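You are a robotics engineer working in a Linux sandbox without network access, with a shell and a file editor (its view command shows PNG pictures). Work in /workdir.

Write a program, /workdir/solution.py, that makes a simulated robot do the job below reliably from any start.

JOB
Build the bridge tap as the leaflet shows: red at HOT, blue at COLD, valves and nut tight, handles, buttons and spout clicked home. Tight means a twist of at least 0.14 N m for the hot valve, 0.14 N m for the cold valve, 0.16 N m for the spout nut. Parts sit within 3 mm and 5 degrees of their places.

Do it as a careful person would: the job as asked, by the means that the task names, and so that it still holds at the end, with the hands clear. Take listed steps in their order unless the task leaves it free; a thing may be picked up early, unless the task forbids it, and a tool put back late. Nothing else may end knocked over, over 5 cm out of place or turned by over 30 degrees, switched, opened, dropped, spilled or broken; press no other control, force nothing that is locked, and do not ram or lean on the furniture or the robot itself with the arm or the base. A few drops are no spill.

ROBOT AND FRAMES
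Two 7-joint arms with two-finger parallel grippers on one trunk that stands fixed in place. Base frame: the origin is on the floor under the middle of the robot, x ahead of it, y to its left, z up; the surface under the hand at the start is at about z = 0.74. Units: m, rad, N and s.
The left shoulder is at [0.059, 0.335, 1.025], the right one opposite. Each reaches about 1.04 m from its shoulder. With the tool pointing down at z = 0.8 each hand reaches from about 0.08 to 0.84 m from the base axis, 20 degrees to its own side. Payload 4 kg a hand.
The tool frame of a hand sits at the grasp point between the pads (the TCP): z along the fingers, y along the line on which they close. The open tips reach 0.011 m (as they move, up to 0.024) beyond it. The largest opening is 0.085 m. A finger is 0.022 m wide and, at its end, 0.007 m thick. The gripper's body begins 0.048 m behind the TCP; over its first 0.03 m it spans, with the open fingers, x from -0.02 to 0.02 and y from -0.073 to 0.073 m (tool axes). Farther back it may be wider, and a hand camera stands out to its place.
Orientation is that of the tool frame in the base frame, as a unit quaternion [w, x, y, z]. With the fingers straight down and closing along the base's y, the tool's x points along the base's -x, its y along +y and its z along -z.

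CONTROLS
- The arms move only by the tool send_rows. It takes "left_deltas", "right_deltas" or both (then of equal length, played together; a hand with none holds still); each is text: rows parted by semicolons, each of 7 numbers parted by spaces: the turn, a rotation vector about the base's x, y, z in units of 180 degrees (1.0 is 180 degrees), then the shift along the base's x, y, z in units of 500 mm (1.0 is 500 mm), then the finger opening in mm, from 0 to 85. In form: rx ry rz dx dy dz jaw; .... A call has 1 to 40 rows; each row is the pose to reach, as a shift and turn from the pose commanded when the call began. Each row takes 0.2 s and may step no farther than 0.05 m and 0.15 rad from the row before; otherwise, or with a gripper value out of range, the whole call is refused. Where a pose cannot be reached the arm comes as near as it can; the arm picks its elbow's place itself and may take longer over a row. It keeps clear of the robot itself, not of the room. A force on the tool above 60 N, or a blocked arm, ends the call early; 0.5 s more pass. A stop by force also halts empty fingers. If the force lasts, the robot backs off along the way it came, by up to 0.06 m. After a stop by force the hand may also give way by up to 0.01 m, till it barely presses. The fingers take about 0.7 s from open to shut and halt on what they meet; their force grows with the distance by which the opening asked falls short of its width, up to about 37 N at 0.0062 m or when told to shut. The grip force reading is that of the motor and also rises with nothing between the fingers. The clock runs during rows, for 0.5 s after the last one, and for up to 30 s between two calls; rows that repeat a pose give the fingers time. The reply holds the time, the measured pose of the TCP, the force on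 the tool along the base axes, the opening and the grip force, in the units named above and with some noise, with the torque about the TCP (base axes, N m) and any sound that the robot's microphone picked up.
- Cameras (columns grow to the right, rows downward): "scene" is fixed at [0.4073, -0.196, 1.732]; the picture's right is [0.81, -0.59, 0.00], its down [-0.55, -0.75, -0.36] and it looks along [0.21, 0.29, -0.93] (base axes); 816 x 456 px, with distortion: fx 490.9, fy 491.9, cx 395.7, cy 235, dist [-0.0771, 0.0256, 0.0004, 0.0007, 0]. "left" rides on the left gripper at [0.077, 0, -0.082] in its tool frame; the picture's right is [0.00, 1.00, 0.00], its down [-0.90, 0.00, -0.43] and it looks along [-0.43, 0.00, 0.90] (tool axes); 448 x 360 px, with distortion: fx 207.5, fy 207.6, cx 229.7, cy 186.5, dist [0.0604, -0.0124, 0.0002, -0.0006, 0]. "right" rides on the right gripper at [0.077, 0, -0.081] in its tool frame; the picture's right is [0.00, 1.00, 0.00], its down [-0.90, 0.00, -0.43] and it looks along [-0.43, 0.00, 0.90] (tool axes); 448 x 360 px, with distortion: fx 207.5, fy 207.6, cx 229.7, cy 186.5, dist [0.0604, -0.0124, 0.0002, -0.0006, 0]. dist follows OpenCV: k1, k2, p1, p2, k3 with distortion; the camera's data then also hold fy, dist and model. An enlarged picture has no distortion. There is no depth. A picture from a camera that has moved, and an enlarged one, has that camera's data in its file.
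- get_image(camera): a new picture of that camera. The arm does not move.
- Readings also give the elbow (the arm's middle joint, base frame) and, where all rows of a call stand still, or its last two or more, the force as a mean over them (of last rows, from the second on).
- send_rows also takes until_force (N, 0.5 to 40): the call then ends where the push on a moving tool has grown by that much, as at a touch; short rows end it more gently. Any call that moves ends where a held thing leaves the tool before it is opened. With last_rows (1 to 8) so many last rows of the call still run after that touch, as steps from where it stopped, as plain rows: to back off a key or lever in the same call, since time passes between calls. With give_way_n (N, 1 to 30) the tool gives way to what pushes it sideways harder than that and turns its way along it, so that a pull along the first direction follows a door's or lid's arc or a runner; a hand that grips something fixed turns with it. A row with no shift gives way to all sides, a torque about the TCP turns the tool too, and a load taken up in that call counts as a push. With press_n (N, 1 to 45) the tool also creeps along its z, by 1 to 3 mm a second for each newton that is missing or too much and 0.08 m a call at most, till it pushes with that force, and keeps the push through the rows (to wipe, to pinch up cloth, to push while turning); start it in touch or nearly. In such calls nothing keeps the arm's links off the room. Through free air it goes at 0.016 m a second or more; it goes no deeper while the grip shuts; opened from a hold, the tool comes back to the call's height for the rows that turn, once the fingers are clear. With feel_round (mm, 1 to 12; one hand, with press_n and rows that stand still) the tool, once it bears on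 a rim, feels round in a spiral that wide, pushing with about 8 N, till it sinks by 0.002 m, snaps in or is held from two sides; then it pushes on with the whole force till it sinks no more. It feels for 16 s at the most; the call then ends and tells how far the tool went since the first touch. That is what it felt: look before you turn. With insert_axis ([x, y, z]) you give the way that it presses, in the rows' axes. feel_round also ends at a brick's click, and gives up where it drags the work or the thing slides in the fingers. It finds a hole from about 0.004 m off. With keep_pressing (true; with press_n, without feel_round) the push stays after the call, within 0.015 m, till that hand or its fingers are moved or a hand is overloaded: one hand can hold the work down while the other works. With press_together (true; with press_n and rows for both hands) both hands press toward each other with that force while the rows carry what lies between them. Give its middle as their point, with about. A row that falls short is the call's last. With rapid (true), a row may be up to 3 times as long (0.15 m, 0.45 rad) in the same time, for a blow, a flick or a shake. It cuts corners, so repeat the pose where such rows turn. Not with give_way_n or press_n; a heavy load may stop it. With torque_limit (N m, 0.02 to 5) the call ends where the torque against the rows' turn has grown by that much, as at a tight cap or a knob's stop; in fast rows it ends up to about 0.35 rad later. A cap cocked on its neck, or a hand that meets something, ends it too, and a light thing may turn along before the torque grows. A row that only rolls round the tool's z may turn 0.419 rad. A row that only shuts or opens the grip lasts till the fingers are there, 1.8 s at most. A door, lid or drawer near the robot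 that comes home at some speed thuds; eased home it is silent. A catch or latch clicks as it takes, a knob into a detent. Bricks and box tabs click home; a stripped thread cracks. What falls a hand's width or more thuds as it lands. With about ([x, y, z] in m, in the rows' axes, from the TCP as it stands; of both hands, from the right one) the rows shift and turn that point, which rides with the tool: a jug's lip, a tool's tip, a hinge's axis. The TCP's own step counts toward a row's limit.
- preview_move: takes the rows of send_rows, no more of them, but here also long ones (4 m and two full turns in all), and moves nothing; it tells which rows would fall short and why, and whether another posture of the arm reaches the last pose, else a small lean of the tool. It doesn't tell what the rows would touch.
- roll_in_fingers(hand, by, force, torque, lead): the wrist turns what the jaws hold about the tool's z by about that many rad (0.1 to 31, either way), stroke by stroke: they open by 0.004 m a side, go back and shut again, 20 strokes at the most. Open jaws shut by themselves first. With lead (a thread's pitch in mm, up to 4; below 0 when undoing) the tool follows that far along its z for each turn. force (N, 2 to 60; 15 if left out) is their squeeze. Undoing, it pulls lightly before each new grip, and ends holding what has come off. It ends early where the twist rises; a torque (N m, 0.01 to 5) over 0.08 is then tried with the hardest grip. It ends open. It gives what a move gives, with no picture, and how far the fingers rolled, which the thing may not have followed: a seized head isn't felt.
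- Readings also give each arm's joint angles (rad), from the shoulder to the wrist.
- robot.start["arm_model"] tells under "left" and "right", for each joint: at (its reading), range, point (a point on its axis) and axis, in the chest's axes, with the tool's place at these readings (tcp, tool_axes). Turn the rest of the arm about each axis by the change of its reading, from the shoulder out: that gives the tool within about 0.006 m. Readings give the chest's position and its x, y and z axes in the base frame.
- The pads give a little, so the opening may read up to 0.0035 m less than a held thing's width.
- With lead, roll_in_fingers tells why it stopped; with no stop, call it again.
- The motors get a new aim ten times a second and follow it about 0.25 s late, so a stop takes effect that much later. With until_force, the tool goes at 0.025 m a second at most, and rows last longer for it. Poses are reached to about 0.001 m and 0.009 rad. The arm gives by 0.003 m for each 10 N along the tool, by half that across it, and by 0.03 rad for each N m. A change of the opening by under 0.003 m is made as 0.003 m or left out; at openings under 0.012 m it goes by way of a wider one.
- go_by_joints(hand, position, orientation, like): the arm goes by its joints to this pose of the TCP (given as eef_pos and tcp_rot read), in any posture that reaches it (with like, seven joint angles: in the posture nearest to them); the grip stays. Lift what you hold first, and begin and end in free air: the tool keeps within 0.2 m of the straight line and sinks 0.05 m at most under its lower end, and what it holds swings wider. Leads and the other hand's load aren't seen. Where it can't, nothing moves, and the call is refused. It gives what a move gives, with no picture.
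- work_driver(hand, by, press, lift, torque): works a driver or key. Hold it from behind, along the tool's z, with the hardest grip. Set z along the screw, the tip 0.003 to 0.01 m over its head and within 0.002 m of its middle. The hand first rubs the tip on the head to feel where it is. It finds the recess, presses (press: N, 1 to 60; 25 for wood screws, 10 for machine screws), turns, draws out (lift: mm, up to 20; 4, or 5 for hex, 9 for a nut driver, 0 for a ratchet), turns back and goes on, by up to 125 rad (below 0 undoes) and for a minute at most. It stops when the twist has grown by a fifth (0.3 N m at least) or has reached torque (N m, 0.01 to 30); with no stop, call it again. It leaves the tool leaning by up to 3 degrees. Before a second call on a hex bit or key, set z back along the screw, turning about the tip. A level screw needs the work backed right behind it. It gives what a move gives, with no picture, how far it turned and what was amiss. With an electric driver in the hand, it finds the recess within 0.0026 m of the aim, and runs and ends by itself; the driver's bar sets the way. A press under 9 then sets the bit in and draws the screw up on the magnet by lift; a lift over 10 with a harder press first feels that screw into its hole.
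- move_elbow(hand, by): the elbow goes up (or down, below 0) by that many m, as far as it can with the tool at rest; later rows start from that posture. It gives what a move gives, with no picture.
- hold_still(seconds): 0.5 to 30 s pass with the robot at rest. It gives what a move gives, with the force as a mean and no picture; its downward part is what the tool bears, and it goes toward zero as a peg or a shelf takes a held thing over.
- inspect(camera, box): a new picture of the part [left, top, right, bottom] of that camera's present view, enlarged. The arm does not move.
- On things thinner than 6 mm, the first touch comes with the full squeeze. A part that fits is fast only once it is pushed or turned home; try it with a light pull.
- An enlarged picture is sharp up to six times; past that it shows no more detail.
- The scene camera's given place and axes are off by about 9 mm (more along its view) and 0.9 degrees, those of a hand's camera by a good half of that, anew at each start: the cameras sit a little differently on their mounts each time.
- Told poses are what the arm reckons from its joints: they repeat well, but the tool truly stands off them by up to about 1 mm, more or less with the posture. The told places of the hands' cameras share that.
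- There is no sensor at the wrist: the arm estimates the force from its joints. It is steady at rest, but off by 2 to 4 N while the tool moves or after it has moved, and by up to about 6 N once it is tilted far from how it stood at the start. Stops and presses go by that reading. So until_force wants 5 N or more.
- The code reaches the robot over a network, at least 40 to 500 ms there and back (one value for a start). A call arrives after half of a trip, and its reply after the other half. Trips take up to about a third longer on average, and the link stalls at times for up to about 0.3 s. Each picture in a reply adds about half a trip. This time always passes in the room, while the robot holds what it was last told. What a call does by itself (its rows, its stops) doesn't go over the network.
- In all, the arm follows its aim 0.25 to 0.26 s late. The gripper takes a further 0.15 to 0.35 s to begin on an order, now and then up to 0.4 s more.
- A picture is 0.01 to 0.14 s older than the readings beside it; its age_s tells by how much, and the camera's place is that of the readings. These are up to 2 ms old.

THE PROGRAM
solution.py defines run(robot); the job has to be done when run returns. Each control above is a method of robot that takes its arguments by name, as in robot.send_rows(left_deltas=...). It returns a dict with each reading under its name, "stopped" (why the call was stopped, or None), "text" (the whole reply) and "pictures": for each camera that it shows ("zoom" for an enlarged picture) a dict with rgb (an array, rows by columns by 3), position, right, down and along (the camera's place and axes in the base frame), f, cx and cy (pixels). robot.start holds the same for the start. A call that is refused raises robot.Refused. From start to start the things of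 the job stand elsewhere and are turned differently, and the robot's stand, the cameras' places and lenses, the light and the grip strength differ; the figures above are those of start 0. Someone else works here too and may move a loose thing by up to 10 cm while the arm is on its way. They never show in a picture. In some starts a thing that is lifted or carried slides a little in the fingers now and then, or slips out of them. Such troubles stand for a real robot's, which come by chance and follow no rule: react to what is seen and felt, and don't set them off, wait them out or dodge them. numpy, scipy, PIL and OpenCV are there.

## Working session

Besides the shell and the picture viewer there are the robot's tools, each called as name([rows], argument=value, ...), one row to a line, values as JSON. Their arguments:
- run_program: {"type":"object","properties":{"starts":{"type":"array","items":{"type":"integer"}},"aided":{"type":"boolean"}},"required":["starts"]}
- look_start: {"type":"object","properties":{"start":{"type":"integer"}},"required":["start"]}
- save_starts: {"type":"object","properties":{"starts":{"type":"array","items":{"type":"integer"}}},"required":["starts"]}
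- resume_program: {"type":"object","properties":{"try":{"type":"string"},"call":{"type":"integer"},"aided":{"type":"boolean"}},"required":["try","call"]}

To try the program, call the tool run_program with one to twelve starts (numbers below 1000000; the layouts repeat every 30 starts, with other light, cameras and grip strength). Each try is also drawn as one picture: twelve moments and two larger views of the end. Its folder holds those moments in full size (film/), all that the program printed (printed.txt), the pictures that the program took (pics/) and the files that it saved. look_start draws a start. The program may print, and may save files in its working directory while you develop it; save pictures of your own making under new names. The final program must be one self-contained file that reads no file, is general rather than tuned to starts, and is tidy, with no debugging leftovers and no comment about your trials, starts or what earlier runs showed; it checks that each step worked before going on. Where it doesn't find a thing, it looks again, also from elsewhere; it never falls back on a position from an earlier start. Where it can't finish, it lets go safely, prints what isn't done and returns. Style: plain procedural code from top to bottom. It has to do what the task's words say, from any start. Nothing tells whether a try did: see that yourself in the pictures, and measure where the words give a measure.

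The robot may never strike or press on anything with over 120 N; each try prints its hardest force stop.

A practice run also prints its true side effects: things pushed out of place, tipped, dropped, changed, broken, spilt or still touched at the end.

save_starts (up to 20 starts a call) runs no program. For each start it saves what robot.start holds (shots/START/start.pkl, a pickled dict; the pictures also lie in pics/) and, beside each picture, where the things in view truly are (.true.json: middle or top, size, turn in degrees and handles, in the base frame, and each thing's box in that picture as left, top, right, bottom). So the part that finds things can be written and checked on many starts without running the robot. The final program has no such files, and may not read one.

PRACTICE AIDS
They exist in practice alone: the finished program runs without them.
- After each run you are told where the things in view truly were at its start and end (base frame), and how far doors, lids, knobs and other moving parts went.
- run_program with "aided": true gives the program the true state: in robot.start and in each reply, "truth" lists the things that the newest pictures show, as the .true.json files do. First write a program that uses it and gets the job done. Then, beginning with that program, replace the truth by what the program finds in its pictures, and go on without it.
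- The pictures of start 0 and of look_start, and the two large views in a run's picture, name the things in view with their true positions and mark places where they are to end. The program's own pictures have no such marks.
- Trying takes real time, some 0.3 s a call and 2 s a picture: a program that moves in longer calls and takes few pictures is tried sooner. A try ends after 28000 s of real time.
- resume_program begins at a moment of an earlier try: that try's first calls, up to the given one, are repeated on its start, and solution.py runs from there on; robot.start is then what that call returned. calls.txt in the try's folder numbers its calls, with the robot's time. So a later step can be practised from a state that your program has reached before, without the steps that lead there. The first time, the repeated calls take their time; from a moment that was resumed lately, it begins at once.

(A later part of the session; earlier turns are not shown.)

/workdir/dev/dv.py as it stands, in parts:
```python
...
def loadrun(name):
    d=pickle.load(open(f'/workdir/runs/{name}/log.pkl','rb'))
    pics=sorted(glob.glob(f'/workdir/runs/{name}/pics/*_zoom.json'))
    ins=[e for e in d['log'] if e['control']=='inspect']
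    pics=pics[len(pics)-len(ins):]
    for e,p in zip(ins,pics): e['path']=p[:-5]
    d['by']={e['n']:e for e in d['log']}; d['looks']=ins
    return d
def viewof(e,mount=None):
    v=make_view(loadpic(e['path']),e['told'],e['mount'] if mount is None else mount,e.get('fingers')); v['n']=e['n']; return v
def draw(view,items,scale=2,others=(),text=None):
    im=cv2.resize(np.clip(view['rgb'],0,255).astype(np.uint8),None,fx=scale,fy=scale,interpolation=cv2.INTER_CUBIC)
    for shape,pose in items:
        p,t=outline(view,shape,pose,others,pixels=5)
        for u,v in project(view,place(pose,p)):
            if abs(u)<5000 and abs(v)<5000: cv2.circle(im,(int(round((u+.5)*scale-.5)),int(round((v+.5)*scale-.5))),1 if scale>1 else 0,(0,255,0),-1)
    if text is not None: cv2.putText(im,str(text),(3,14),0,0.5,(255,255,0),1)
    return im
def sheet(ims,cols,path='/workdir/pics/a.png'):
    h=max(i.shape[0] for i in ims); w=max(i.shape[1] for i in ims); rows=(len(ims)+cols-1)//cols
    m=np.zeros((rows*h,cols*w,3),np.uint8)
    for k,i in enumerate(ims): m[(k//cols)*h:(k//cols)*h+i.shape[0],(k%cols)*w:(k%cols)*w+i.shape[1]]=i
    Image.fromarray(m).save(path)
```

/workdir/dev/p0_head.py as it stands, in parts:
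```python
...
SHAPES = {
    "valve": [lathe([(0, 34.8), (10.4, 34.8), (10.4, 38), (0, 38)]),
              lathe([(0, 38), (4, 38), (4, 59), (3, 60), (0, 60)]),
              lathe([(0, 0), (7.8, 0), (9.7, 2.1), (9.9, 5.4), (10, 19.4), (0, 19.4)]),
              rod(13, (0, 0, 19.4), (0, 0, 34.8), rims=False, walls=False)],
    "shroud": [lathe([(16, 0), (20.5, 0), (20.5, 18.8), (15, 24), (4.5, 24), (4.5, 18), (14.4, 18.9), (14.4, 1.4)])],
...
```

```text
truly, parts that move: top wide island unit drawer slides from 0 (shut) to 475 (open) mm: 0 at the start, 0 to 0 on the way, 0 at the end
ght_placed #453 892s spout  q 0.51 [664.2  -5.  807.2] tilt 1>0 yaw 179.0 | [0.609, -0.001, 0.889] 0.809 y-89.0 t2
  LOST #453 892s spout [ 0.611 -0.001  0.889] ['sight_placed'] [0.0846, 0.085]
  CHANGES #457 901s [[0.856, -0.097], [0.665, 0.04], [0.889, -0.36], [0.758, -0.442]]
  CHANGES #457 901s [[0.659, 0.219], [0.667, 0.063], [0.851, -0.102], [0.886, -0.357], [0.597, -0.272], [0.772, -0.439]]
  best_pose    #463 914s spout  q 0.41 [575.6 -10.3 829.9] tilt 62>-10 yaw 77.5 | [0.609, -0.001, 0.889] 0.809 y-89.0 t2
  best_pose    #467 948s spout  q 0.54 [563.4 -15.4 798.4] tilt 5>80 yaw 2.5 | [0.609, -0.001, 0.889] 0.809 y-89.0 t2
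  LOCATE #467 948s spout [0.665 0.04  0.763] none cpu 51
  best_pose    #472 982s spout  q 0.25 [ 917.3 -178.3  762.1] tilt 1>-146 yaw 165.6 | [0.609, -0.001, 0.889] 0.809 y-89.0 t2
  LOCATE #472 982s spout [ 0.856 -0.097  0.763] none cpu 12
  best_pose    #476 1001s spout  q 0.25 [ 824.4 -313.6  749.1] tilt 86>0 yaw -89.8 | [0.609, -0.001, 0.889] 0.809 y-89.0 t2
  LOCATE #476 1001s spout [ 0.889 -0.36   0.763] none cpu 9
  best_pose    #482 1022s spout  q 0.23 [ 881.6 -327.3  749.8] tilt 88>-176 yaw -86.4 | [0.609, -0.001, 0.889] 0.809 y-89.0 t2
  LOCATE #482 1022s spout [ 0.758 -0.442  0.763] none cpu 8
  best_pose    #486 1038s spout  q 0.50 [547.   -7.1 791.1] tilt 3>-1 yaw 3.1 | [0.609, -0.001, 0.889] 0.809 y-89.0 t2
  best_pose    #490 1069s spout  q 0.48 [543.3  -6.1 796.1] tilt 6>-2 yaw 2.7 | [0.609, -0.001, 0.889] 0.809 y-89.0 t2
  LOCATE #490 1069s spout [ 0.611 -0.001  0.889] none cpu 48
  best_pose    #497 1108s spout  q 0.37 [704.  211.6 797.8] tilt 102>-177 yaw -87.3 | [0.609, -0.001, 0.889] 0.809 y-89.0 t2
  LOCATE #497 1108s spout [0.659 0.219 0.763] none cpu 17
  best_pose    #503 1136s spout  q 0.35 [634.6 120.9 774.1] tilt 5>138 yaw 5.2 | [0.609, -0.001, 0.889] 0.809 y-89.0 t2
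  LOCATE #503 1136s spout [0.667 0.063 0.763] none cpu 29
  best_pose    #510 1182s spout  q 0.25 [ 680.3 -349.6  739.9] tilt 5>116 yaw 175.8 | [0.609, -0.001, 0.889] 0.809 y-89.0 t2
  LOCATE #510 1182s spout [ 0.597 -0.272  0.763] none cpu 8
  identify     #522 1201s valve  q 0.68 [659.3 178.8 738.3] tilt 0>-0 yaw -0.0 | [0.666, 0.075, 0.823] 0.793 y-104.0 t0
  identify     #523 1201s valve  q 0.49 [595.8 178.4 740.1] tilt 1>172 yaw 0.0 | [0.666, 0.075, 0.823] 0.793 y-104.0 t0
  identify     #546 1224s shroud q 0.31 [571.7 -12.1 750.9] tilt 0>0 yaw 0.0 | [0.666, -0.075, 0.825] 0.813 y-120.0 t0
Not done: spout
END #563 1244s ++++++++++-

start 26: the program ran to its end; ended at 800 s after 441 calls; force stops 0; side effects: none; picture: runs/019_start26/film.png
truly, at the start (base frame, m): valve shroud middle [0.595, 0.27, 0.763], turned -90.0 degrees; valve shroud middle [0.675, 0.27, 0.763], turned -90.0 degrees; bearing ring middle [0.755, 0.27, 0.755], turned -90.0 degrees; hot valve middle [0.66, 0.18, 0.783], turned -90.0 degrees; hot handle middle [0.595, -0.28, 0.764], turned -90.0 degrees; hot button middle [0.765, 0.18, 0.775], turned -90.0 degrees; cold valve middle [0.595, 0.18, 0.783], turned -90.0 degrees; cold handle middle [0.695, -0.28, 0.764], turned -70.0 degrees; cold button middle [0.715, 0.18, 0.775], turned -90.0 degrees; spout nut middle [0.57, -0.185, 0.759], turned -90.0 degrees; swivel spout middle [0.82, -0.074, 0.828], turned 180.0 degrees; tap body middle [0.665, 0.0, 0.792], turned -90.0 degrees; tap board middle [0.685, 0.0, 0.761], turned -90.0 degrees
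truly, at the end (base frame, m): valve shroud middle [0.666, -0.075, 0.825], turned -119.0 degrees; valve shroud middle [0.665, 0.074, 0.825], turned -55.0 degrees; bearing ring middle [0.666, 0.0, 0.821], turned -120.0 degrees; hot valve middle [0.666, 0.074, 0.823], turned -103.0 degrees; hot handle middle [0.666, 0.074, 0.852], turned -90.0 degrees; hot button middle [0.666, 0.074, 0.867], turned -105.0 degrees; cold valve middle [0.666, -0.076, 0.823], turned -103.0 degrees; cold handle middle [0.666, -0.076, 0.852], turned -89.0 degrees; cold button middle [0.666, -0.076, 0.867], turned -135.0 degrees; spout nut middle [0.666, -0.001, 0.833], turned -74.0 degrees; swivel spout middle [0.612, -0.001, 0.889], turned -90.0 degrees
666, -0.075, 0.867] 0.859 y-135.0 t0
PART 9 button red #373 690s
  plan True ('left', 'lean 0.06 cam 0.06 tilt 0.06 twist -0.05') cpu 0.2
  close_look   #379 700s button q 0.96 [764.6 179.3 766.4] tilt 0>0 yaw -0.0 | [0.765, 0.18, 0.775] 0.767 y-90.0 t0
  sight_held1  #384 706s button q 0.84 [624.5  97.2 888.9] tilt 1>-0 yaw -14.7 | [0.626, 0.097, 0.898] 0.89 y-105.0 t0
  sight_site   #385 706s site   q 0.51 [664.4  74.3 750.4] tilt 0>0 yaw 0.3 | [0.666, 0.0, 0.792] 0.751 y-90.0 t0
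  sight_held1  #387 708s button q 0.83 [665.3  74.3 872.5] tilt 0>0 yaw -14.6 | [0.666, 0.075, 0.882] 0.874 y-105.0 t1
  press 8 foot ['107.8'] #389 712s left [0.6654, 0.0748, 0.892] F [-3.3, 2.3, 8.2] w 0.0215
  sight_placed #394 717s button q 0.86 [665.1  74.5 858.2] tilt 0>0 yaw 0.2 | [0.666, 0.074, 0.868] 0.86 y-105.0 t0
   ! #397 722s ['press', 'press'] {'heard': 'snap'}
  press 15 foot [] #397 722s left [0.6651, 0.0745, 0.8978] F [-5.4, 4.0, 13.7] w 0.0
  sight_placed #401 725s button q 0.82 [664.9  74.7 858.4] tilt 0>-0 yaw 0.2 | [0.666, 0.075, 0.867] 0.859 y-105.0 t0
PART 10 spout None #401 725s
  plan True ('right', 'lean 0.80 cam 0.72 tilt 0.80 twist -0.01') cpu 0.2
  close_look   #407 734s spout  q 0.68 [ 821.2 -130.4  750. ] tilt 2>96 yaw 85.3 | [0.821, -0.074, 0.828] 0.748 y180.0 t2
  sight_held4  #412 743s spout  q 0.70 [633.5 -44.6 855.5] tilt 2>148 yaw -175.6 | [0.578, -0.05, 0.941] 0.862 y-85.0 t3
   SLID [-7.  -0.   7.2] [ 1.4 -1.9 -4. ]
  sight_site   #413 743s site   q 0.69 [665.5   0.4 750.4] tilt 0>-0 yaw 0.2 | [0.666, 0.0, 0.792] 0.751 y-90.0 t0
  sight_held3  #415 749s spout  q 0.76 [665.6   0.8 855.7] tilt 2>-21 yaw 179.3 | [0.613, -0.003, 0.935] 0.856 y-89.0 t2
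   SLID [ 5.5  0.9 -5.2] [0.2 1.  1.7]
  press 8 foot ['61.5'] #418 758s right [0.6671, -0.0091, 0.8772] F [0.0, 2.7, 6.1] w 0.0181
  sight_placed #425 768s spout  q 0.76 [665.5   0.6 812.6] tilt 1>-160 yaw -179.0 | [0.61, -0.001, 0.889] 0.809 y-89.0 t2
  plan True ('left', 'lean 0.70 cam 0.64 tilt 0.69 twist -1.32') cpu 0.4
  press 15 foot ['61.5'] #431 782s left [0.6681, 0.0092, 0.8754] F [-7.4, 3.4, 14.5] w 0.0181
  press 25 foot ['61.3'] #432 784s left [0.6682, 0.009, 0.8752] F [-9.9, 6.0, 24.4] w 0.0181
   ! #433 786s ['press', 'press'] {'heard': 'snap'}
  press 35 foot ['60.1'] #433 786s left [0.6679, 0.0089, 0.8739] F [-13.3, 8.4, 34.3] w 0.0181
  sight_placed #440 795s spout  q 0.63 [666.2  -0.1 810.4] tilt 0>0 yaw -179.6 | [0.612, -0.001, 0.889] 0.811 y-90.0 t0
END #441 800s +++++++++++

start 27: the program ran to its end; ended at 356 s after 261 calls; force stops 0; side effects: none; picture: runs/019_start27/film.png
truly, at the start (base frame, m): valve shroud middle [0.595, 0.27, 0.763], turned -90.0 degrees; valve shroud middle [0.675, 0.27, 0.763], turned -90.0 degrees; bearing ring middle [0.755, 0.27, 0.755], turned -90.0 degrees; hot valve middle [0.66, 0.18, 0.783], turned -90.0 degrees; hot handle middle [0.595, -0.28, 0.764], turned -90.0 degrees; hot button middle [0.765, 0.18, 0.775], turned -90.0 degrees; cold valve middle [0.595, 0.18, 0.783], turned -90.0 degrees; cold handle middle [0.695, -0.28, 0.764], turned -70.0 degrees; cold button middle [0.715, 0.18, 0.775], turned -90.0 degrees; spout nut middle [0.57, -0.185, 0.759], turned -90.0 degrees; swivel spout middle [0.82, -0.074, 0.828], turned 180.0 degrees; tap body middle [0.665, 0.0, 0.792], turned -90.0 degrees; tap board middle [0.685, 0.0, 0.761], turned -90.0 degrees
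truly, at the end (base frame, m): valve shroud middle [0.595, 0.27, 0.763], turned -90.0 degrees; valve shroud middle [0.675, 0.27, 0.763], turned -90.0 degrees; bearing ring middle [0.755, 0.27, 0.755], turned -90.0 degrees; hot valve middle [0.66, 0.18, 0.783], turned -90.0 degrees; hot handle middle [0.595, -0.28, 0.764], turned -90.0 degrees; hot button middle [0.765, 0.18, 0.775], turned -90.0 degrees; cold valve middle [0.595, 0.18, 0.783], turned -90.0 degrees; cold handle middle [0.695, -0.28, 0.764], turned -70.0 degrees; cold button middle [0.715, 0.18, 0.775], turned -90.0 degrees; spout nut middle [0.57, -0.185, 0.759], turned -90.0 degrees; swivel spout middle [0.82, -0.074, 0.828], turned 180.0 degrees
0.792] 0.751 y-90.0 t0
  find_tap     #221 297s site   q 0.33 [669.4 268.7 730. ] tilt 0>0 yaw 90.4 | [0.665, 0.0, 0.792] 0.751 y-90.0 t0
  find_tap     #222 297s site   q 0.32 [598.4 268.7 730. ] tilt 0>0 yaw 92.1 | [0.665, 0.0, 0.792] 0.751 y-90.0 t0
  find_tap     #223 297s site   q 0.31 [743.4 271.9 730. ] tilt 0>-0 yaw 92.4 | [0.665, 0.0, 0.792] 0.751 y-90.0 t0
  find_tap     #229 309s site   q 0.76 [667.3  -2.3 754.1] tilt 1>0 yaw 0.4 | [0.665, 0.0, 0.792] 0.751 y-90.0 t0
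  find_tap     #230 309s site   q 0.75 [667.4  -2.4 754.1] tilt 1>0 yaw 0.4 | [0.665, 0.0, 0.792] 0.751 y-90.0 t0
  find_tap     #231 309s site   q 0.22 [ 565.5 -154.1  760. ] tilt 0>-0 yaw 143.1 | [0.665, 0.0, 0.792] 0.751 y-90.0 t0
  find_tap     #232 309s site   q 0.34 [591.3 168.  730. ] tilt 0>-0 yaw 50.6 | [0.665, 0.0, 0.792] 0.751 y-90.0 t0
  find_tap     #238 320s site   q 0.57 [666.5  -3.  750. ] tilt 0>0 yaw 0.2 | [0.665, 0.0, 0.792] 0.751 y-90.0 t0
  find_tap     #239 320s site   q 0.58 [666.6  -3.  750. ] tilt 0>0 yaw 0.2 | [0.665, 0.0, 0.792] 0.751 y-90.0 t0
  find_tap     #240 320s site   q 0.30 [754.2 158.3 750. ] tilt 0>0 yaw 6.8 | [0.665, 0.0, 0.792] 0.751 y-90.0 t0
  find_tap     #241 320s site   q 0.23 [ 585.2 -164.   730. ] tilt 0>0 yaw 18.1 | [0.665, 0.0, 0.792] 0.751 y-90.0 t0
  find_tap     #247 332s site   q 0.23 [749.8 280.  730. ] tilt 0>0 yaw 95.6 | [0.665, 0.0, 0.792] 0.751 y-90.0 t0
  find_tap     #248 332s site   q 0.21 [749.9 280.2 730. ] tilt 0>0 yaw 96.0 | [0.665, 0.0, 0.792] 0.751 y-90.0 t0
  find_tap     #249 332s site   q 0.37 [676.  274.6 730. ] tilt 0>0 yaw 90.1 | [0.665, 0.0, 0.792] 0.751 y-90.0 t0
  find_tap     #250 332s site   q 0.24 [755.8 205.  750. ] tilt 0>0 yaw 6.2 | [0.665, 0.0, 0.792] 0.751 y-90.0 t0
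  find_tap     #257 346s site   q 0.20 [ 614.4 -477.4  750. ] tilt 0>0 yaw 112.3 | [0.665, 0.0, 0.792] 0.751 y-90.0 t0
  find_tap     #258 346s site   q 0.15 [ 807.7 -153.6  730. ] tilt 0>0 yaw 170.5 | [0.665, 0.0, 0.792] 0.751 y-90.0 t0
  find_tap     #259 346s site   q 0.18 [ 792.8 -177.9  770. ] tilt 0>0 yaw 104.6 | [0.665, 0.0, 0.792] 0.751 y-90.0 t0
  find_tap     #260 346s site   q 0.46 [ 629.5 -133.4  740. ] tilt 0>-0 yaw 146.5 | [0.665, 0.0, 0.792] 0.751 y-90.0 t0
The tap's body was not found.
Not done: hot valve
Not done: cold valve
Not done: cold shroud
Not done: hot shroud
Not done: ring
Not done: nut
Not done: cold handle
Not done: hot handle
Not done: cold button
Not done: hot button
Not done: spout
END #261 356s -----------

start 28: the program ran to its end; ended at 816 s after 478 calls; force stops 0; side effects: none; picture: runs/019_start28/film.png
truly, at the start (base frame, m): valve shroud middle [0.595, 0.27, 0.763], turned -90.0 degrees; valve shroud middle [0.675, 0.27, 0.763], turned -90.0 degrees; bearing ring middle [0.755, 0.27, 0.755], turned -90.0 degrees; hot valve middle [0.66, 0.18, 0.783], turned -90.0 degrees; hot handle middle [0.595, -0.28, 0.764], turned -90.0 degrees; hot button middle [0.765, 0.18, 0.775], turned -90.0 degrees; cold valve middle [0.595, 0.18, 0.783], turned -90.0 degrees; cold handle middle [0.695, -0.28, 0.764], turned -70.0 degrees; cold button middle [0.715, 0.18, 0.775], turned -90.0 degrees; spout nut middle [0.57, -0.185, 0.759], turned -90.0 degrees; swivel spout middle [0.82, -0.073, 0.828], turned 180.0 degrees; tap body middle [0.665, 0.0, 0.792], turned -90.0 degrees; tap board middle [0.685, 0.0, 0.761], turned -90.0 degrees
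truly, at the end (base frame, m): valve shroud middle [0.666, -0.075, 0.825], turned -77.0 degrees; valve shroud middle [0.665, 0.075, 0.825], turned -120.0 degrees; bearing ring middle [0.665, 0.0, 0.821], turned -158.0 degrees; hot valve middle [0.665, 0.075, 0.823], turned -105.0 degrees; hot handle middle [0.665, 0.075, 0.852], turned -90.0 degrees; hot button middle [0.665, 0.075, 0.867], turned -105.0 degrees; cold valve middle [0.665, -0.075, 0.823], turned -105.0 degrees; cold handle middle [0.665, -0.075, 0.852], turned -89.0 degrees; cold button middle [0.665, -0.075, 0.867], turned -136.0 degrees; spout nut middle [0.665, 0.0, 0.833], turned -75.0 degrees; swivel spout middle [0.611, 0.0, 0.889], turned -90.0 degrees
 | [0.665, -0.075, 0.867] 0.859 y-136.0 t0
PART 9 button red #409 719s
  plan True ('left', 'lean 0.06 cam 0.06 tilt 0.06 twist -0.04') cpu 0.2
  close_look   #415 727s button q 0.99 [764.3 179.5 766.6] tilt 0>0 yaw -0.0 | [0.765, 0.18, 0.775] 0.767 y-90.0 t0
  sight_held1  #420 733s button q 0.87 [626.8  97.2 889.1] tilt 1>-0 yaw -15.3 | [0.628, 0.097, 0.898] 0.89 y-105.0 t0
  sight_site   #421 733s site   q 0.72 [664.2  74.2 750.6] tilt 0>0 yaw -0.3 | [0.665, 0.0, 0.792] 0.751 y-90.0 t0
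  sight_held1  #423 735s button q 0.86 [663.9  74.4 872.5] tilt 0>0 yaw -15.3 | [0.665, 0.074, 0.882] 0.873 y-105.0 t1
  press 8 foot ['107.9'] #425 738s left [0.6635, 0.0752, 0.8918] F [-3.9, 1.0, 8.2] w 0.0216
  sight_placed #430 743s button q 0.83 [664.4  74.1 860.1] tilt 0>-0 yaw -0.4 | [0.665, 0.075, 0.868] 0.86 y-105.0 t0
  press 15 foot [] #433 748s left [0.6655, 0.074, 0.8995] F [-4.5, 0.0, 14.5] w 0.0
  press 25 foot [] #434 749s left [0.6655, 0.074, 0.8993] F [-7.6, 1.5, 24.9] w 0.0
   ! #435 751s ['press', 'press'] {'heard': 'snap'}
  press 35 foot [] #435 751s left [0.6652, 0.0743, 0.8982] F [-10.8, 3.7, 34.5] w 0.0
  sight_placed #439 754s button q 0.89 [664.5  74.5 858.6] tilt 0>-0 yaw -0.4 | [0.665, 0.075, 0.867] 0.859 y-105.0 t0
PART 10 spout None #439 754s
  plan True ('right', 'lean 0.80 cam 0.72 tilt 0.80 twist -0.00') cpu 0.2
  close_look   #445 762s spout  q 0.72 [ 821.4 -130.3  751.3] tilt 2>99 yaw 87.8 | [0.821, -0.073, 0.828] 0.748 y179.0 t2
  sight_held1  #450 770s spout  q 0.82 [631.3 -44.8 865.2] tilt 1>0 yaw -179.4 | [0.576, -0.045, 0.944] 0.866 y-89.0 t1
  sight_site   #451 770s site   q 0.75 [665.5  -0.3 750.6] tilt 0>-0 yaw -0.4 | [0.665, 0.0, 0.792] 0.751 y-90.0 t0
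  sight_held1  #453 773s spout  q 0.89 [665.7  -0.3 849.4] tilt 0>0 yaw 179.8 | [0.611, -0.001, 0.928] 0.85 y-90.0 t0
  press 8 foot ['61.2'] #457 781s right [0.6681, -0.0101, 0.8739] F [-1.6, 0.5, 7.1] w 0.0179
  sight_placed #464 790s spout  q 0.65 [662.5  -2.4 810.4] tilt 1>0 yaw -179.9 | [0.609, -0.001, 0.889] 0.809 y-90.0 t2
  plan True ('right', 'lean 0.70 cam 0.64 tilt 0.69 twist 1.34') cpu 0.5
  press 15 foot ['59.5'] #469 800s right [0.6671, -0.0097, 0.8743] F [0.5, 1.7, 13.8] w 0.0179
   ! #470 802s ['press', 'press'] {'heard': 'snap'}
  press 25 foot ['58.4'] #470 802s right [0.6675, -0.0095, 0.8732] F [0.0, 1.5, 23.5] w 0.0179
  sight_placed #477 811s spout  q 0.64 [667.   -0.5 810.6] tilt 0>-0 yaw 179.7 | [0.611, 0.0, 0.889] 0.811 y-90.0 t0
END #478 816s +++++++++++
```

```bash
cd /workdir
for s in 16 17 18 19 20 22 23 24 25 26 28; do echo "== $s"; awk '/^PART/{p=$2" "$3} /LOST|SLID|  ! /{ if ($0 !~ /snap|torque|twist/) print "  ["p"]"$0}' runs/019_start$s/printed.txt | cut -c1-170 | head -12; done
```

```text
== 16
  [6 handle]   ! #280 542s ['bring', 'set_in'] {'stopped': 'stopped in row 5 (right hand): it sank and bears again, or is held from two sides'}
  [10 spout]  LOST #436 751s spout [ 0.822 -0.074  0.826] ['put_down'] [0.0851, 0.0179]
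  [10 spout]  LOST #462 816s spout [ 0.652 -0.274  0.828] ['put_down'] [0.0851, 0.0179]
  [10 spout]  LOST #487 909s spout [ 0.623 -0.272  0.749] ['put_down'] [0.0851, 0.0179]
  [10 spout]  LOST #515 982s spout [ 0.561 -0.226  0.743] ['put_down'] [0.0851, 0.0179]
  [10 spout]   SLID [ 0.1 -0.  -0.1] [ 4.5  0.  -3.9]
  [10 spout]  LOST #554 1074s spout [ 0.562 -0.224  0.751] ['put_down'] [0.0851, 0.0179]
  [10 spout]  LOST #586 1162s spout [ 0.623 -0.271  0.746] ['put_down'] [0.0851, 0.0179]
  [10 spout]  LOST #612 1229s spout [ 0.623 -0.271  0.75 ] ['put_down'] [0.0851, 0.0179]
  [10 spout]  LOST #637 1294s spout [ 0.623 -0.271  0.745] ['put_down'] [0.0851, 0.0179]
  [10 spout]  LOST #662 1358s spout [ 0.623 -0.271  0.75 ] ['put_down'] [0.0851, 0.0179]
  [10 spout]  LOST #690 1429s spout [ 0.623 -0.271  0.752] ['put_down'] [0.0851, 0.0179]
== 17
  [0 valve]   SLID [-1.4 -0.   1.7] [-0.1  1.7  0. ]
  [0 valve]   ! #82 110s ['bring', 'set_in'] {'stopped': 'stopped in row 5 (left hand): it sank and bears again, or is held from two sides'}
  [10 spout]   SLID [ 0.9  0.5 -2. ] [ 2.5  0.1 -2. ]
== 18
  [1 valve]   ! #150 320s ['screw_home', 'screw_home'] {'fingers rolled': 6.999}
  [1 valve]   ! #151 353s ['screw_home', 'screw_home'] {'fingers rolled': 6.999}
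  [4 ring]   SLID [ 0.5  0.5 -1.8] [ 0.3  0.3 -0. ]
  [6 handle]  LOST #268 597s handle [ 0.695 -0.28   0.764] ['take'] [0.0853, 0.0381]
== 19
  [0 valve]   ! #93 191s ['screw_home', 'screw_home'] {'fingers rolled': 6.999}
  [0 valve]   ! #94 225s ['screw_home', 'screw_home'] {'fingers rolled': 6.999}
  [10 spout]   ! #423 896s ['bring', 'set_in'] {'stopped': 'stopped in row 5 (right hand): it sank and bears again, or is held from two sides'}
  [10 spout]  LOST #431 910s spout [0.613 0.    0.889] ['sight_placed'] [0.0852, 0.0852]
== 20
  [7 handle]   SLID [ 0.4 -1.3 -0.7] [-2.2  0.  -1. ]
  [10 spout]  LOST #414 780s spout [ 0.611 -0.001  0.89 ] ['sight_placed'] [0.0853, 0.0853]
== 22
  [1 valve]   ! #140 327s ['screw_home', 'screw_home'] {'fingers rolled': 6.999}
  [1 valve]   ! #141 370s ['screw_home', 'screw_home'] {'fingers rolled': 6.999}
  [5 nut]   ! #247 610s ['screw_home', 'screw_home'] {'fingers rolled': 6.999}
  [10 spout]   SLID [-2.   0.3  0.2] [ 0.7 -0.2 -0.7]
== 23
  [3 shroud]   ! #190 416s ['set_in', 'travel'] {'stopped': 'stopped in row 5 (left hand): the held thing left the tool'}
  [3 shroud]  LOST #191 417s shroud [0.658 0.212 0.785] ['bring'] [0.0, 0.0851]
  [10 spout]  LOST #463 878s spout [0.609 0.    0.888] ['sight_placed'] [0.0851, 0.0851]
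== 24
  [4 ring]   SLID [ 1.3 -0.1 -1.5] [-0.1  0.7  0. ]
  [10 spout]   SLID [ 0.5 -0.2 -1.5] [-0.8 -0.1  0.7]
  [10 spout]   SLID [ 2.1 -0.2 -2.1] [-0.4  0.   0. ]
  [10 spout]   ! #405 729s ['bring', 'set_in'] {'stopped': 'stopped in row 5 (right hand): it sank and bears again, or is held from two sides'}
  [10 spout]   ! #417 755s ['bring', 'set_in'] {'stopped': 'stopped in row 5 (right hand): it sank and bears again, or is held from two sides'}
  [10 spout]   ! #431 797s ['bring', 'put_down'] {'stopped': "stopped in row 4 (right hand): the force on the tool changed by as much as was asked; the commanded pose now
  [10 spout]  LOST #431 797s spout [ 0.828 -0.08   0.856] ['put_down'] [0.0848, 0.018]
  [10 spout]  LOST #453 858s spout [ 0.829 -0.108  0.765] ['lay_better'] [0.0848, 0.0852]
  [10 spout]  LOST #465 919s spout [ 0.829 -0.108  0.765] ['lay_better'] [0.0848, 0.0852]
  [10 spout]  LOST #477 969s spout [ 0.829 -0.108  0.765] ['lay_better'] [0.0848, 0.0852]
  [10 spout]  LOST #507 1106s spout [ 0.829 -0.108  0.764] ['lay_better'] [0.0848, 0.0852]
  [10 spout]  LOST #537 1237s spout [ 0.829 -0.108  0.764] ['lay_better'] [0.0848, 0.0852]
== 25
  [3 shroud]   ! #192 424s ['set_in', 'travel'] {'stopped': 'stopped in row 6 (left hand): the held thing left the tool'}
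  [3 shroud]  LOST #193 426s shroud [0.611 0.173 0.785] ['bring'] [0.0, 0.085]
  [10 spout]   SLID [-1.2  0.4  1.9] [ 1.4 -0.9 -2.4]
  [10 spout]  LOST #453 892s spout [ 0.611 -0.001  0.889] ['sight_placed'] [0.0846, 0.085]
== 26
  [3 shroud]   ! #189 383s ['set_in', 'travel'] {'stopped': 'stopped in row 6 (left hand): the held thing left the tool'}
  [3 shroud]  LOST #189 383s shroud [0.648 0.176 0.784] ['bring'] [0.0, 0.0851]
  [10 spout]   SLID [-7.  -0.   7.2] [ 1.4 -1.9 -4. ]
  [10 spout]   SLID [ 5.5  0.9 -5.2] [0.2 1.  1.7]
== 28
  [2 shroud]  LOST #162 324s shroud [0.595 0.271 0.763] ['take'] [0.0552, 0.0851]
  [4 ring]   ! #222 417s ['set_in', 'travel'] {'stopped': 'stopped in row 8 (left hand): the held thing left the tool', 'heard': 'thud'}
  [4 ring]  LOST #223 418s ring [0.704 0.177 0.787] ['bring'] [0.0, 0.0851]
  [4 ring]  LOST #241 452s ring [0.635 0.271 0.752] ['put_down'] [0.0408, 0.0851]
  [6 handle]   ! #331 615s ['bring', 'set_in'] {'stopped': 'stopped in row 5 (right hand): it sank and bears again, or is held from two sides'}
```

```bash
cd /workdir; for s in 16 24; do echo == $s; sed -n '/^PART 10/,$p' runs/019_start$s/printed.txt | head -42 | cut -c1-190; done
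```

```text
== 16
PART 10 spout None #417 719s
  plan True ('right', 'lean 0.80 cam 0.72 tilt 0.79 twist -0.00') cpu 0.2
  close_look   #423 727s spout  q 0.79 [ 820.4 -130.9  751.7] tilt 2>85 yaw 88.5 | [0.821, -0.074, 0.828] 0.748 y179.0 t2
  sight_held4  #428 736s spout  q 0.00 [632.2 -43.1 866.4] tilt 0>-0 yaw 179.8 | [0.578, -0.044, 0.945] 0.867 y-89.0 t0
  sight_held4  #431 739s spout  q 0.00 [632.6 -43.5 866.4] tilt 0>-0 yaw 179.9 | [0.579, -0.044, 0.945] 0.867 y-89.0 t0
  sight_held4  #434 743s spout  q 0.00 [632.9 -43.6 866.6] tilt 0>-0 yaw 179.9 | [0.579, -0.045, 0.945] 0.867 y-89.0 t0
  LOST #436 751s spout [ 0.822 -0.074  0.826] ['put_down'] [0.0851, 0.0179]
  find_tap     #446 760s site   q 0.75 [665.9   0.3 751.2] tilt 0>-0 yaw -0.1 | [0.666, 0.0, 0.792] 0.751 y-90.0 t0
  find_tap     #447 760s site   q 0.72 [666.    0.3 751.2] tilt 0>-0 yaw -0.1 | [0.666, 0.0, 0.792] 0.751 y-90.0 t0
  CHANGES #451 776s []
  CHANGES #451 776s [[0.594, -0.249], [0.678, -0.068], [0.679, 0.04], [0.638, 0.256]]
  best_pose    #455 783s spout  q 0.75 [ 817.9 -126.   750.4] tilt 2>-47 yaw 89.2 | [0.821, -0.074, 0.828] 0.748 y180.0 t2
  LOCATE #455 783s spout [ 0.822 -0.074  0.826] found cpu 19
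  plan True None cpu 0.5
  plan False ('right', 'lean 0.70 cam 0.64 tilt 0.70 twist 0.51') cpu 0.2
  close_look   #457 805s spout  q 0.76 [ 820.7 -129.9  753.7] tilt 1>85 yaw 89.6 | [0.821, -0.074, 0.828] 0.748 y180.0 t2
  release ('[ 613.4 -311.9  753.3] tilt 0>0 yaw 44.9', 'tool tilt 0.70') cpu 0.2
  LOST #462 816s spout [ 0.652 -0.274  0.828] ['put_down'] [0.0851, 0.0179]
  CHANGES #468 823s [[0.717, -0.304], [0.845, -0.116]]
  CHANGES #468 823s [[0.707, -0.289], [0.842, -0.122], [0.679, -0.069], [0.679, 0.04], [0.638, 0.256]]
  best_pose    #474 833s spout  q 0.65 [ 617.6 -328.3  763.4] tilt 92>-8 yaw 81.7 | [0.701, -0.285, 0.762] 0.747 y-15.0 t92
  best_pose    #480 870s spout  q 0.68 [ 617.4 -328.2  763.8] tilt 92>-8 yaw 81.7 | [0.701, -0.285, 0.762] 0.747 y-15.0 t92
  LOCATE #480 870s spout [ 0.717 -0.304  0.763] found cpu 55
  plan True None cpu 0.1
  plan False ('right', 'lean 1.30 cam 0.96 tilt 0.31 twist -0.14') cpu 0.1
  close_look   #482 900s spout  q 0.86 [ 616.4 -327.7  763.8] tilt 92>-8 yaw 82.2 | [0.701, -0.285, 0.762] 0.747 y-15.0 t92
  release ('[ 546.5 -325.6  766.7] tilt 92>0 yaw 90.3', 'tool tilt 0.30') cpu 0.2
  LOST #487 909s spout [ 0.623 -0.272  0.749] ['put_down'] [0.0851, 0.0179]
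  CHANGES #493 916s [[0.845, -0.116], [0.65, -0.27]]
  CHANGES #493 916s [[0.842, -0.122], [0.616, -0.274], [0.678, -0.071], [0.679, 0.04], [0.638, 0.256]]
  best_pose    #499 928s spout  q 0.67 [ 546.6 -326.1  762.4] tilt 90>1 yaw 90.9 | [0.624, -0.271, 0.762] 0.747 y-7.0 t92
  best_pose    #505 951s spout  q 0.68 [ 546.8 -326.4  762.7] tilt 90>1 yaw 91.2 | [0.624, -0.271, 0.762] 0.747 y-7.0 t92
  LOCATE #505 951s spout [ 0.65  -0.27   0.763] found cpu 28
  plan True None cpu 0.2
  plan False ('right', 'lean 1.00 cam 0.84 tilt 0.58 twist 0.00') cpu 0.1
  close_look   #507 968s spout  q 0.81 [ 544.1 -324.8  763.3] tilt 91>0 yaw 90.3 | [0.624, -0.271, 0.762] 0.747 y-7.0 t92
  release ('[ 483.9 -277.5  767. ] tilt 92>0 yaw 90.0', 'tool tilt 0.60') cpu 0.2
  LOST #515 982s spout [ 0.561 -0.226  0.743] ['put_down'] [0.0851, 0.0179]
  CHANGES #522 991s [[0.845, -0.116], [0.585, -0.229]]
  CHANGES #522 991s [[0.842, -0.122], [0.594, -0.232], [0.678, -0.071], [0.679, 0.04], [0.638, 0.256]]
  best_pose    #528 1005s spout  q 0.67 [ 484.  -278.8  765.9] tilt 93>-1 yaw 89.0 | [0.561, -0.226, 0.762] 0.747 y-7.0 t92
  best_pose    #534 1035s spout  q 0.68 [ 483.8 -278.7  765.4] tilt 93>-1 yaw 88.8 | [0.561, -0.226, 0.762] 0.747 y-7.0 t92
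== 24
PART 10 spout None #387 695s
  plan True ('right', 'lean 0.80 cam 0.72 tilt 0.80 twist -0.00') cpu 0.2
  close_look   #393 703s spout  q 0.70 [ 821.3 -130.2  751.1] tilt 2>97 yaw 87.5 | [0.821, -0.073, 0.828] 0.748 y179.0 t2
  sight_held1  #398 712s spout  q 0.72 [633.  -44.4 867.3] tilt 0>-0 yaw 178.8 | [0.579, -0.046, 0.944] 0.866 y-88.0 t0
   SLID [ 0.5 -0.2 -1.5] [-0.8 -0.1  0.7]
  sight_site   #399 712s site   q 0.47 [665.9  -0.6 750.8] tilt 0>-0 yaw -0.0 | [0.666, 0.0, 0.792] 0.751 y-90.0 t0
  sight_held1  #401 715s spout  q 0.74 [666.2  -0.6 851.9] tilt 0>-0 yaw 179.6 | [0.612, -0.003, 0.926] 0.848 y-87.0 t0
   SLID [ 2.1 -0.2 -2.1] [-0.4  0.   0. ]
  press 8 foot ['65.4'] #404 722s right [0.6688, -0.0092, 0.8742] F [-3.1, 1.1, 5.9] w 0.018
   ! #405 729s ['bring', 'set_in'] {'stopped': 'stopped in row 5 (right hand): it sank and bears again, or is held from two sides'}
  press 8 foot ['65.3'] #406 733s right [0.6686, -0.0101, 0.874] F [-1.5, 1.5, 5.7] w 0.018
  sight_held1  #410 737s spout  q 0.74 [632.6 -44.2 867. ] tilt 0>-0 yaw -179.8 | [0.58, -0.047, 0.939] 0.861 y-87.0 t0
  sight_site   #411 737s site   q 0.51 [665.4   0.1 750.8] tilt 0>-0 yaw -0.0 | [0.666, 0.0, 0.792] 0.751 y-90.0 t0
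  sight_held1  #413 740s spout  q 0.78 [665.3  -0.6 849.2] tilt 1>0 yaw -178.0 | [0.612, -0.002, 0.921] 0.843 y-87.0 t1
  press 8 foot ['67.9'] #416 747s right [0.6686, -0.009, 0.8744] F [-2.4, 0.2, 5.7] w 0.018
   ! #417 755s ['bring', 'set_in'] {'stopped': 'stopped in row 5 (right hand): it sank and bears again, or is held from two sides'}
  press 8 foot ['67.7'] #418 759s right [0.6678, -0.0102, 0.874] F [-1.6, 1.3, 5.8] w 0.018
  sight_held1  #422 763s spout  q 0.76 [630.5 -43.3 866.3] tilt 0>0 yaw -179.4 | [0.577, -0.044, 0.938] 0.859 y-89.0 t0
  sight_site   #423 763s site   q 0.49 [666.    1.2 750.9] tilt 0>-0 yaw -0.0 | [0.666, 0.0, 0.792] 0.751 y-90.0 t0
  sight_held1  #425 766s spout  q 0.74 [665.9   0.4 848.8] tilt 0>0 yaw 179.4 | [0.613, 0.001, 0.92] 0.842 y-90.0 t1
  press 8 foot ['68.0'] #427 771s right [0.6689, -0.009, 0.8741] F [-5.6, -3.3, 6.6] w 0.018
  press 8 foot ['68.2'] #429 792s right [0.6673, -0.0115, 0.8738] F [-4.5, 5.8, 5.3] w 0.018
   ! #431 797s ['bring', 'put_down'] {'stopped': "stopped in row 4 (right hand): the force on the tool changed by as much as was asked; the commanded pose now lies on the row's line, as far 
  LOST #431 797s spout [ 0.828 -0.08   0.856] ['put_down'] [0.0848, 0.018]
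  find_tap     #441 808s site   q 0.73 [665.7   0.1 750.8] tilt 0>0 yaw -0.2 | [0.666, 0.0, 0.792] 0.751 y-90.0 t0
  CHANGES #445 819s [[0.9, 0.08], [0.865, -0.103]]
  CHANGES #445 819s [[0.864, -0.115], [0.684, -0.005], [0.649, 0.236], [0.595, -0.27]]
  best_pose    #449 825s spout  q 0.49 [ 795.2 -196.6  748.7] tilt 88>33 yaw 123.1 | [0.829, -0.108, 0.764] 0.736 y0.0 t97
  best_pose    #453 858s spout  q 0.72 [ 810.8 -199.7  768.9] tilt 98>44 yaw 133.0 | [0.829, -0.108, 0.764] 0.736 y0.0 t97
  LOCATE #453 858s spout [ 0.865 -0.103  0.763] found cpu 54
  plan True None cpu 0.1
  plan False None cpu 0.1
  LOST #453 858s spout [ 0.829 -0.108  0.765] ['lay_better'] [0.0848, 0.0852]
  CHANGES #457 890s [[0.9, 0.082], [0.865, -0.103]]
  CHANGES #457 890s [[0.867, -0.113], [0.684, -0.007], [0.651, 0.234], [0.595, -0.27]]
  best_pose    #461 896s spout  q 0.52 [ 811.3 -199.   754.4] tilt 88>42 yaw 132.5 | [0.829, -0.108, 0.764] 0.736 y0.0 t97
  best_pose    #465 919s spout  q 0.72 [ 810.6 -200.1  768.8] tilt 98>44 yaw 133.0 | [0.829, -0.108, 0.764] 0.736 y0.0 t97
  LOCATE #465 919s spout [ 0.865 -0.103  0.763] found cpu 32
  plan True None cpu 0.1
  plan False None cpu 0.1
  LOST #465 919s spout [ 0.829 -0.108  0.765] ['lay_better'] [0.0848, 0.0852]
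  CHANGES #469 939s [[0.9, 0.08], [0.865, -0.103]]
```

```bash
cd /workdir; cat > dev/t13.py <<'EOF'
exec(open('/workdir/dev/dv.py').read())
ims=[]
for a in sys.argv[1:]:
    s,ns=a.split(':'); d=loadrun(s if '_' in s else '019_start'+s)
    for n in map(int,ns.split(',')):
        e=d['by'][n]
        if e['control']!='inspect': e=max((x for x in d['looks'] if x['n']<n),key=lambda x:x['n'])
        v=viewof(e); f=e['fits'] or next((x['fits'] for x in d['looks'] if x['n']>e['n'] and x.get('fits')))
        ims.append(draw(v,[(SHAPES[k],p) for t,k,q,p in f[:1] if k in SHAPES],1,text='%s #%d %s q%.2f'%(s,e['n'],f[0][0],f[0][2])))
sheet(ims,4)
EOF
python3 dev/t13.py 16:423,428 24:398,401 19:430,431 20:413,414 25:452,453 23:462,463
```

```text
(no output)
```

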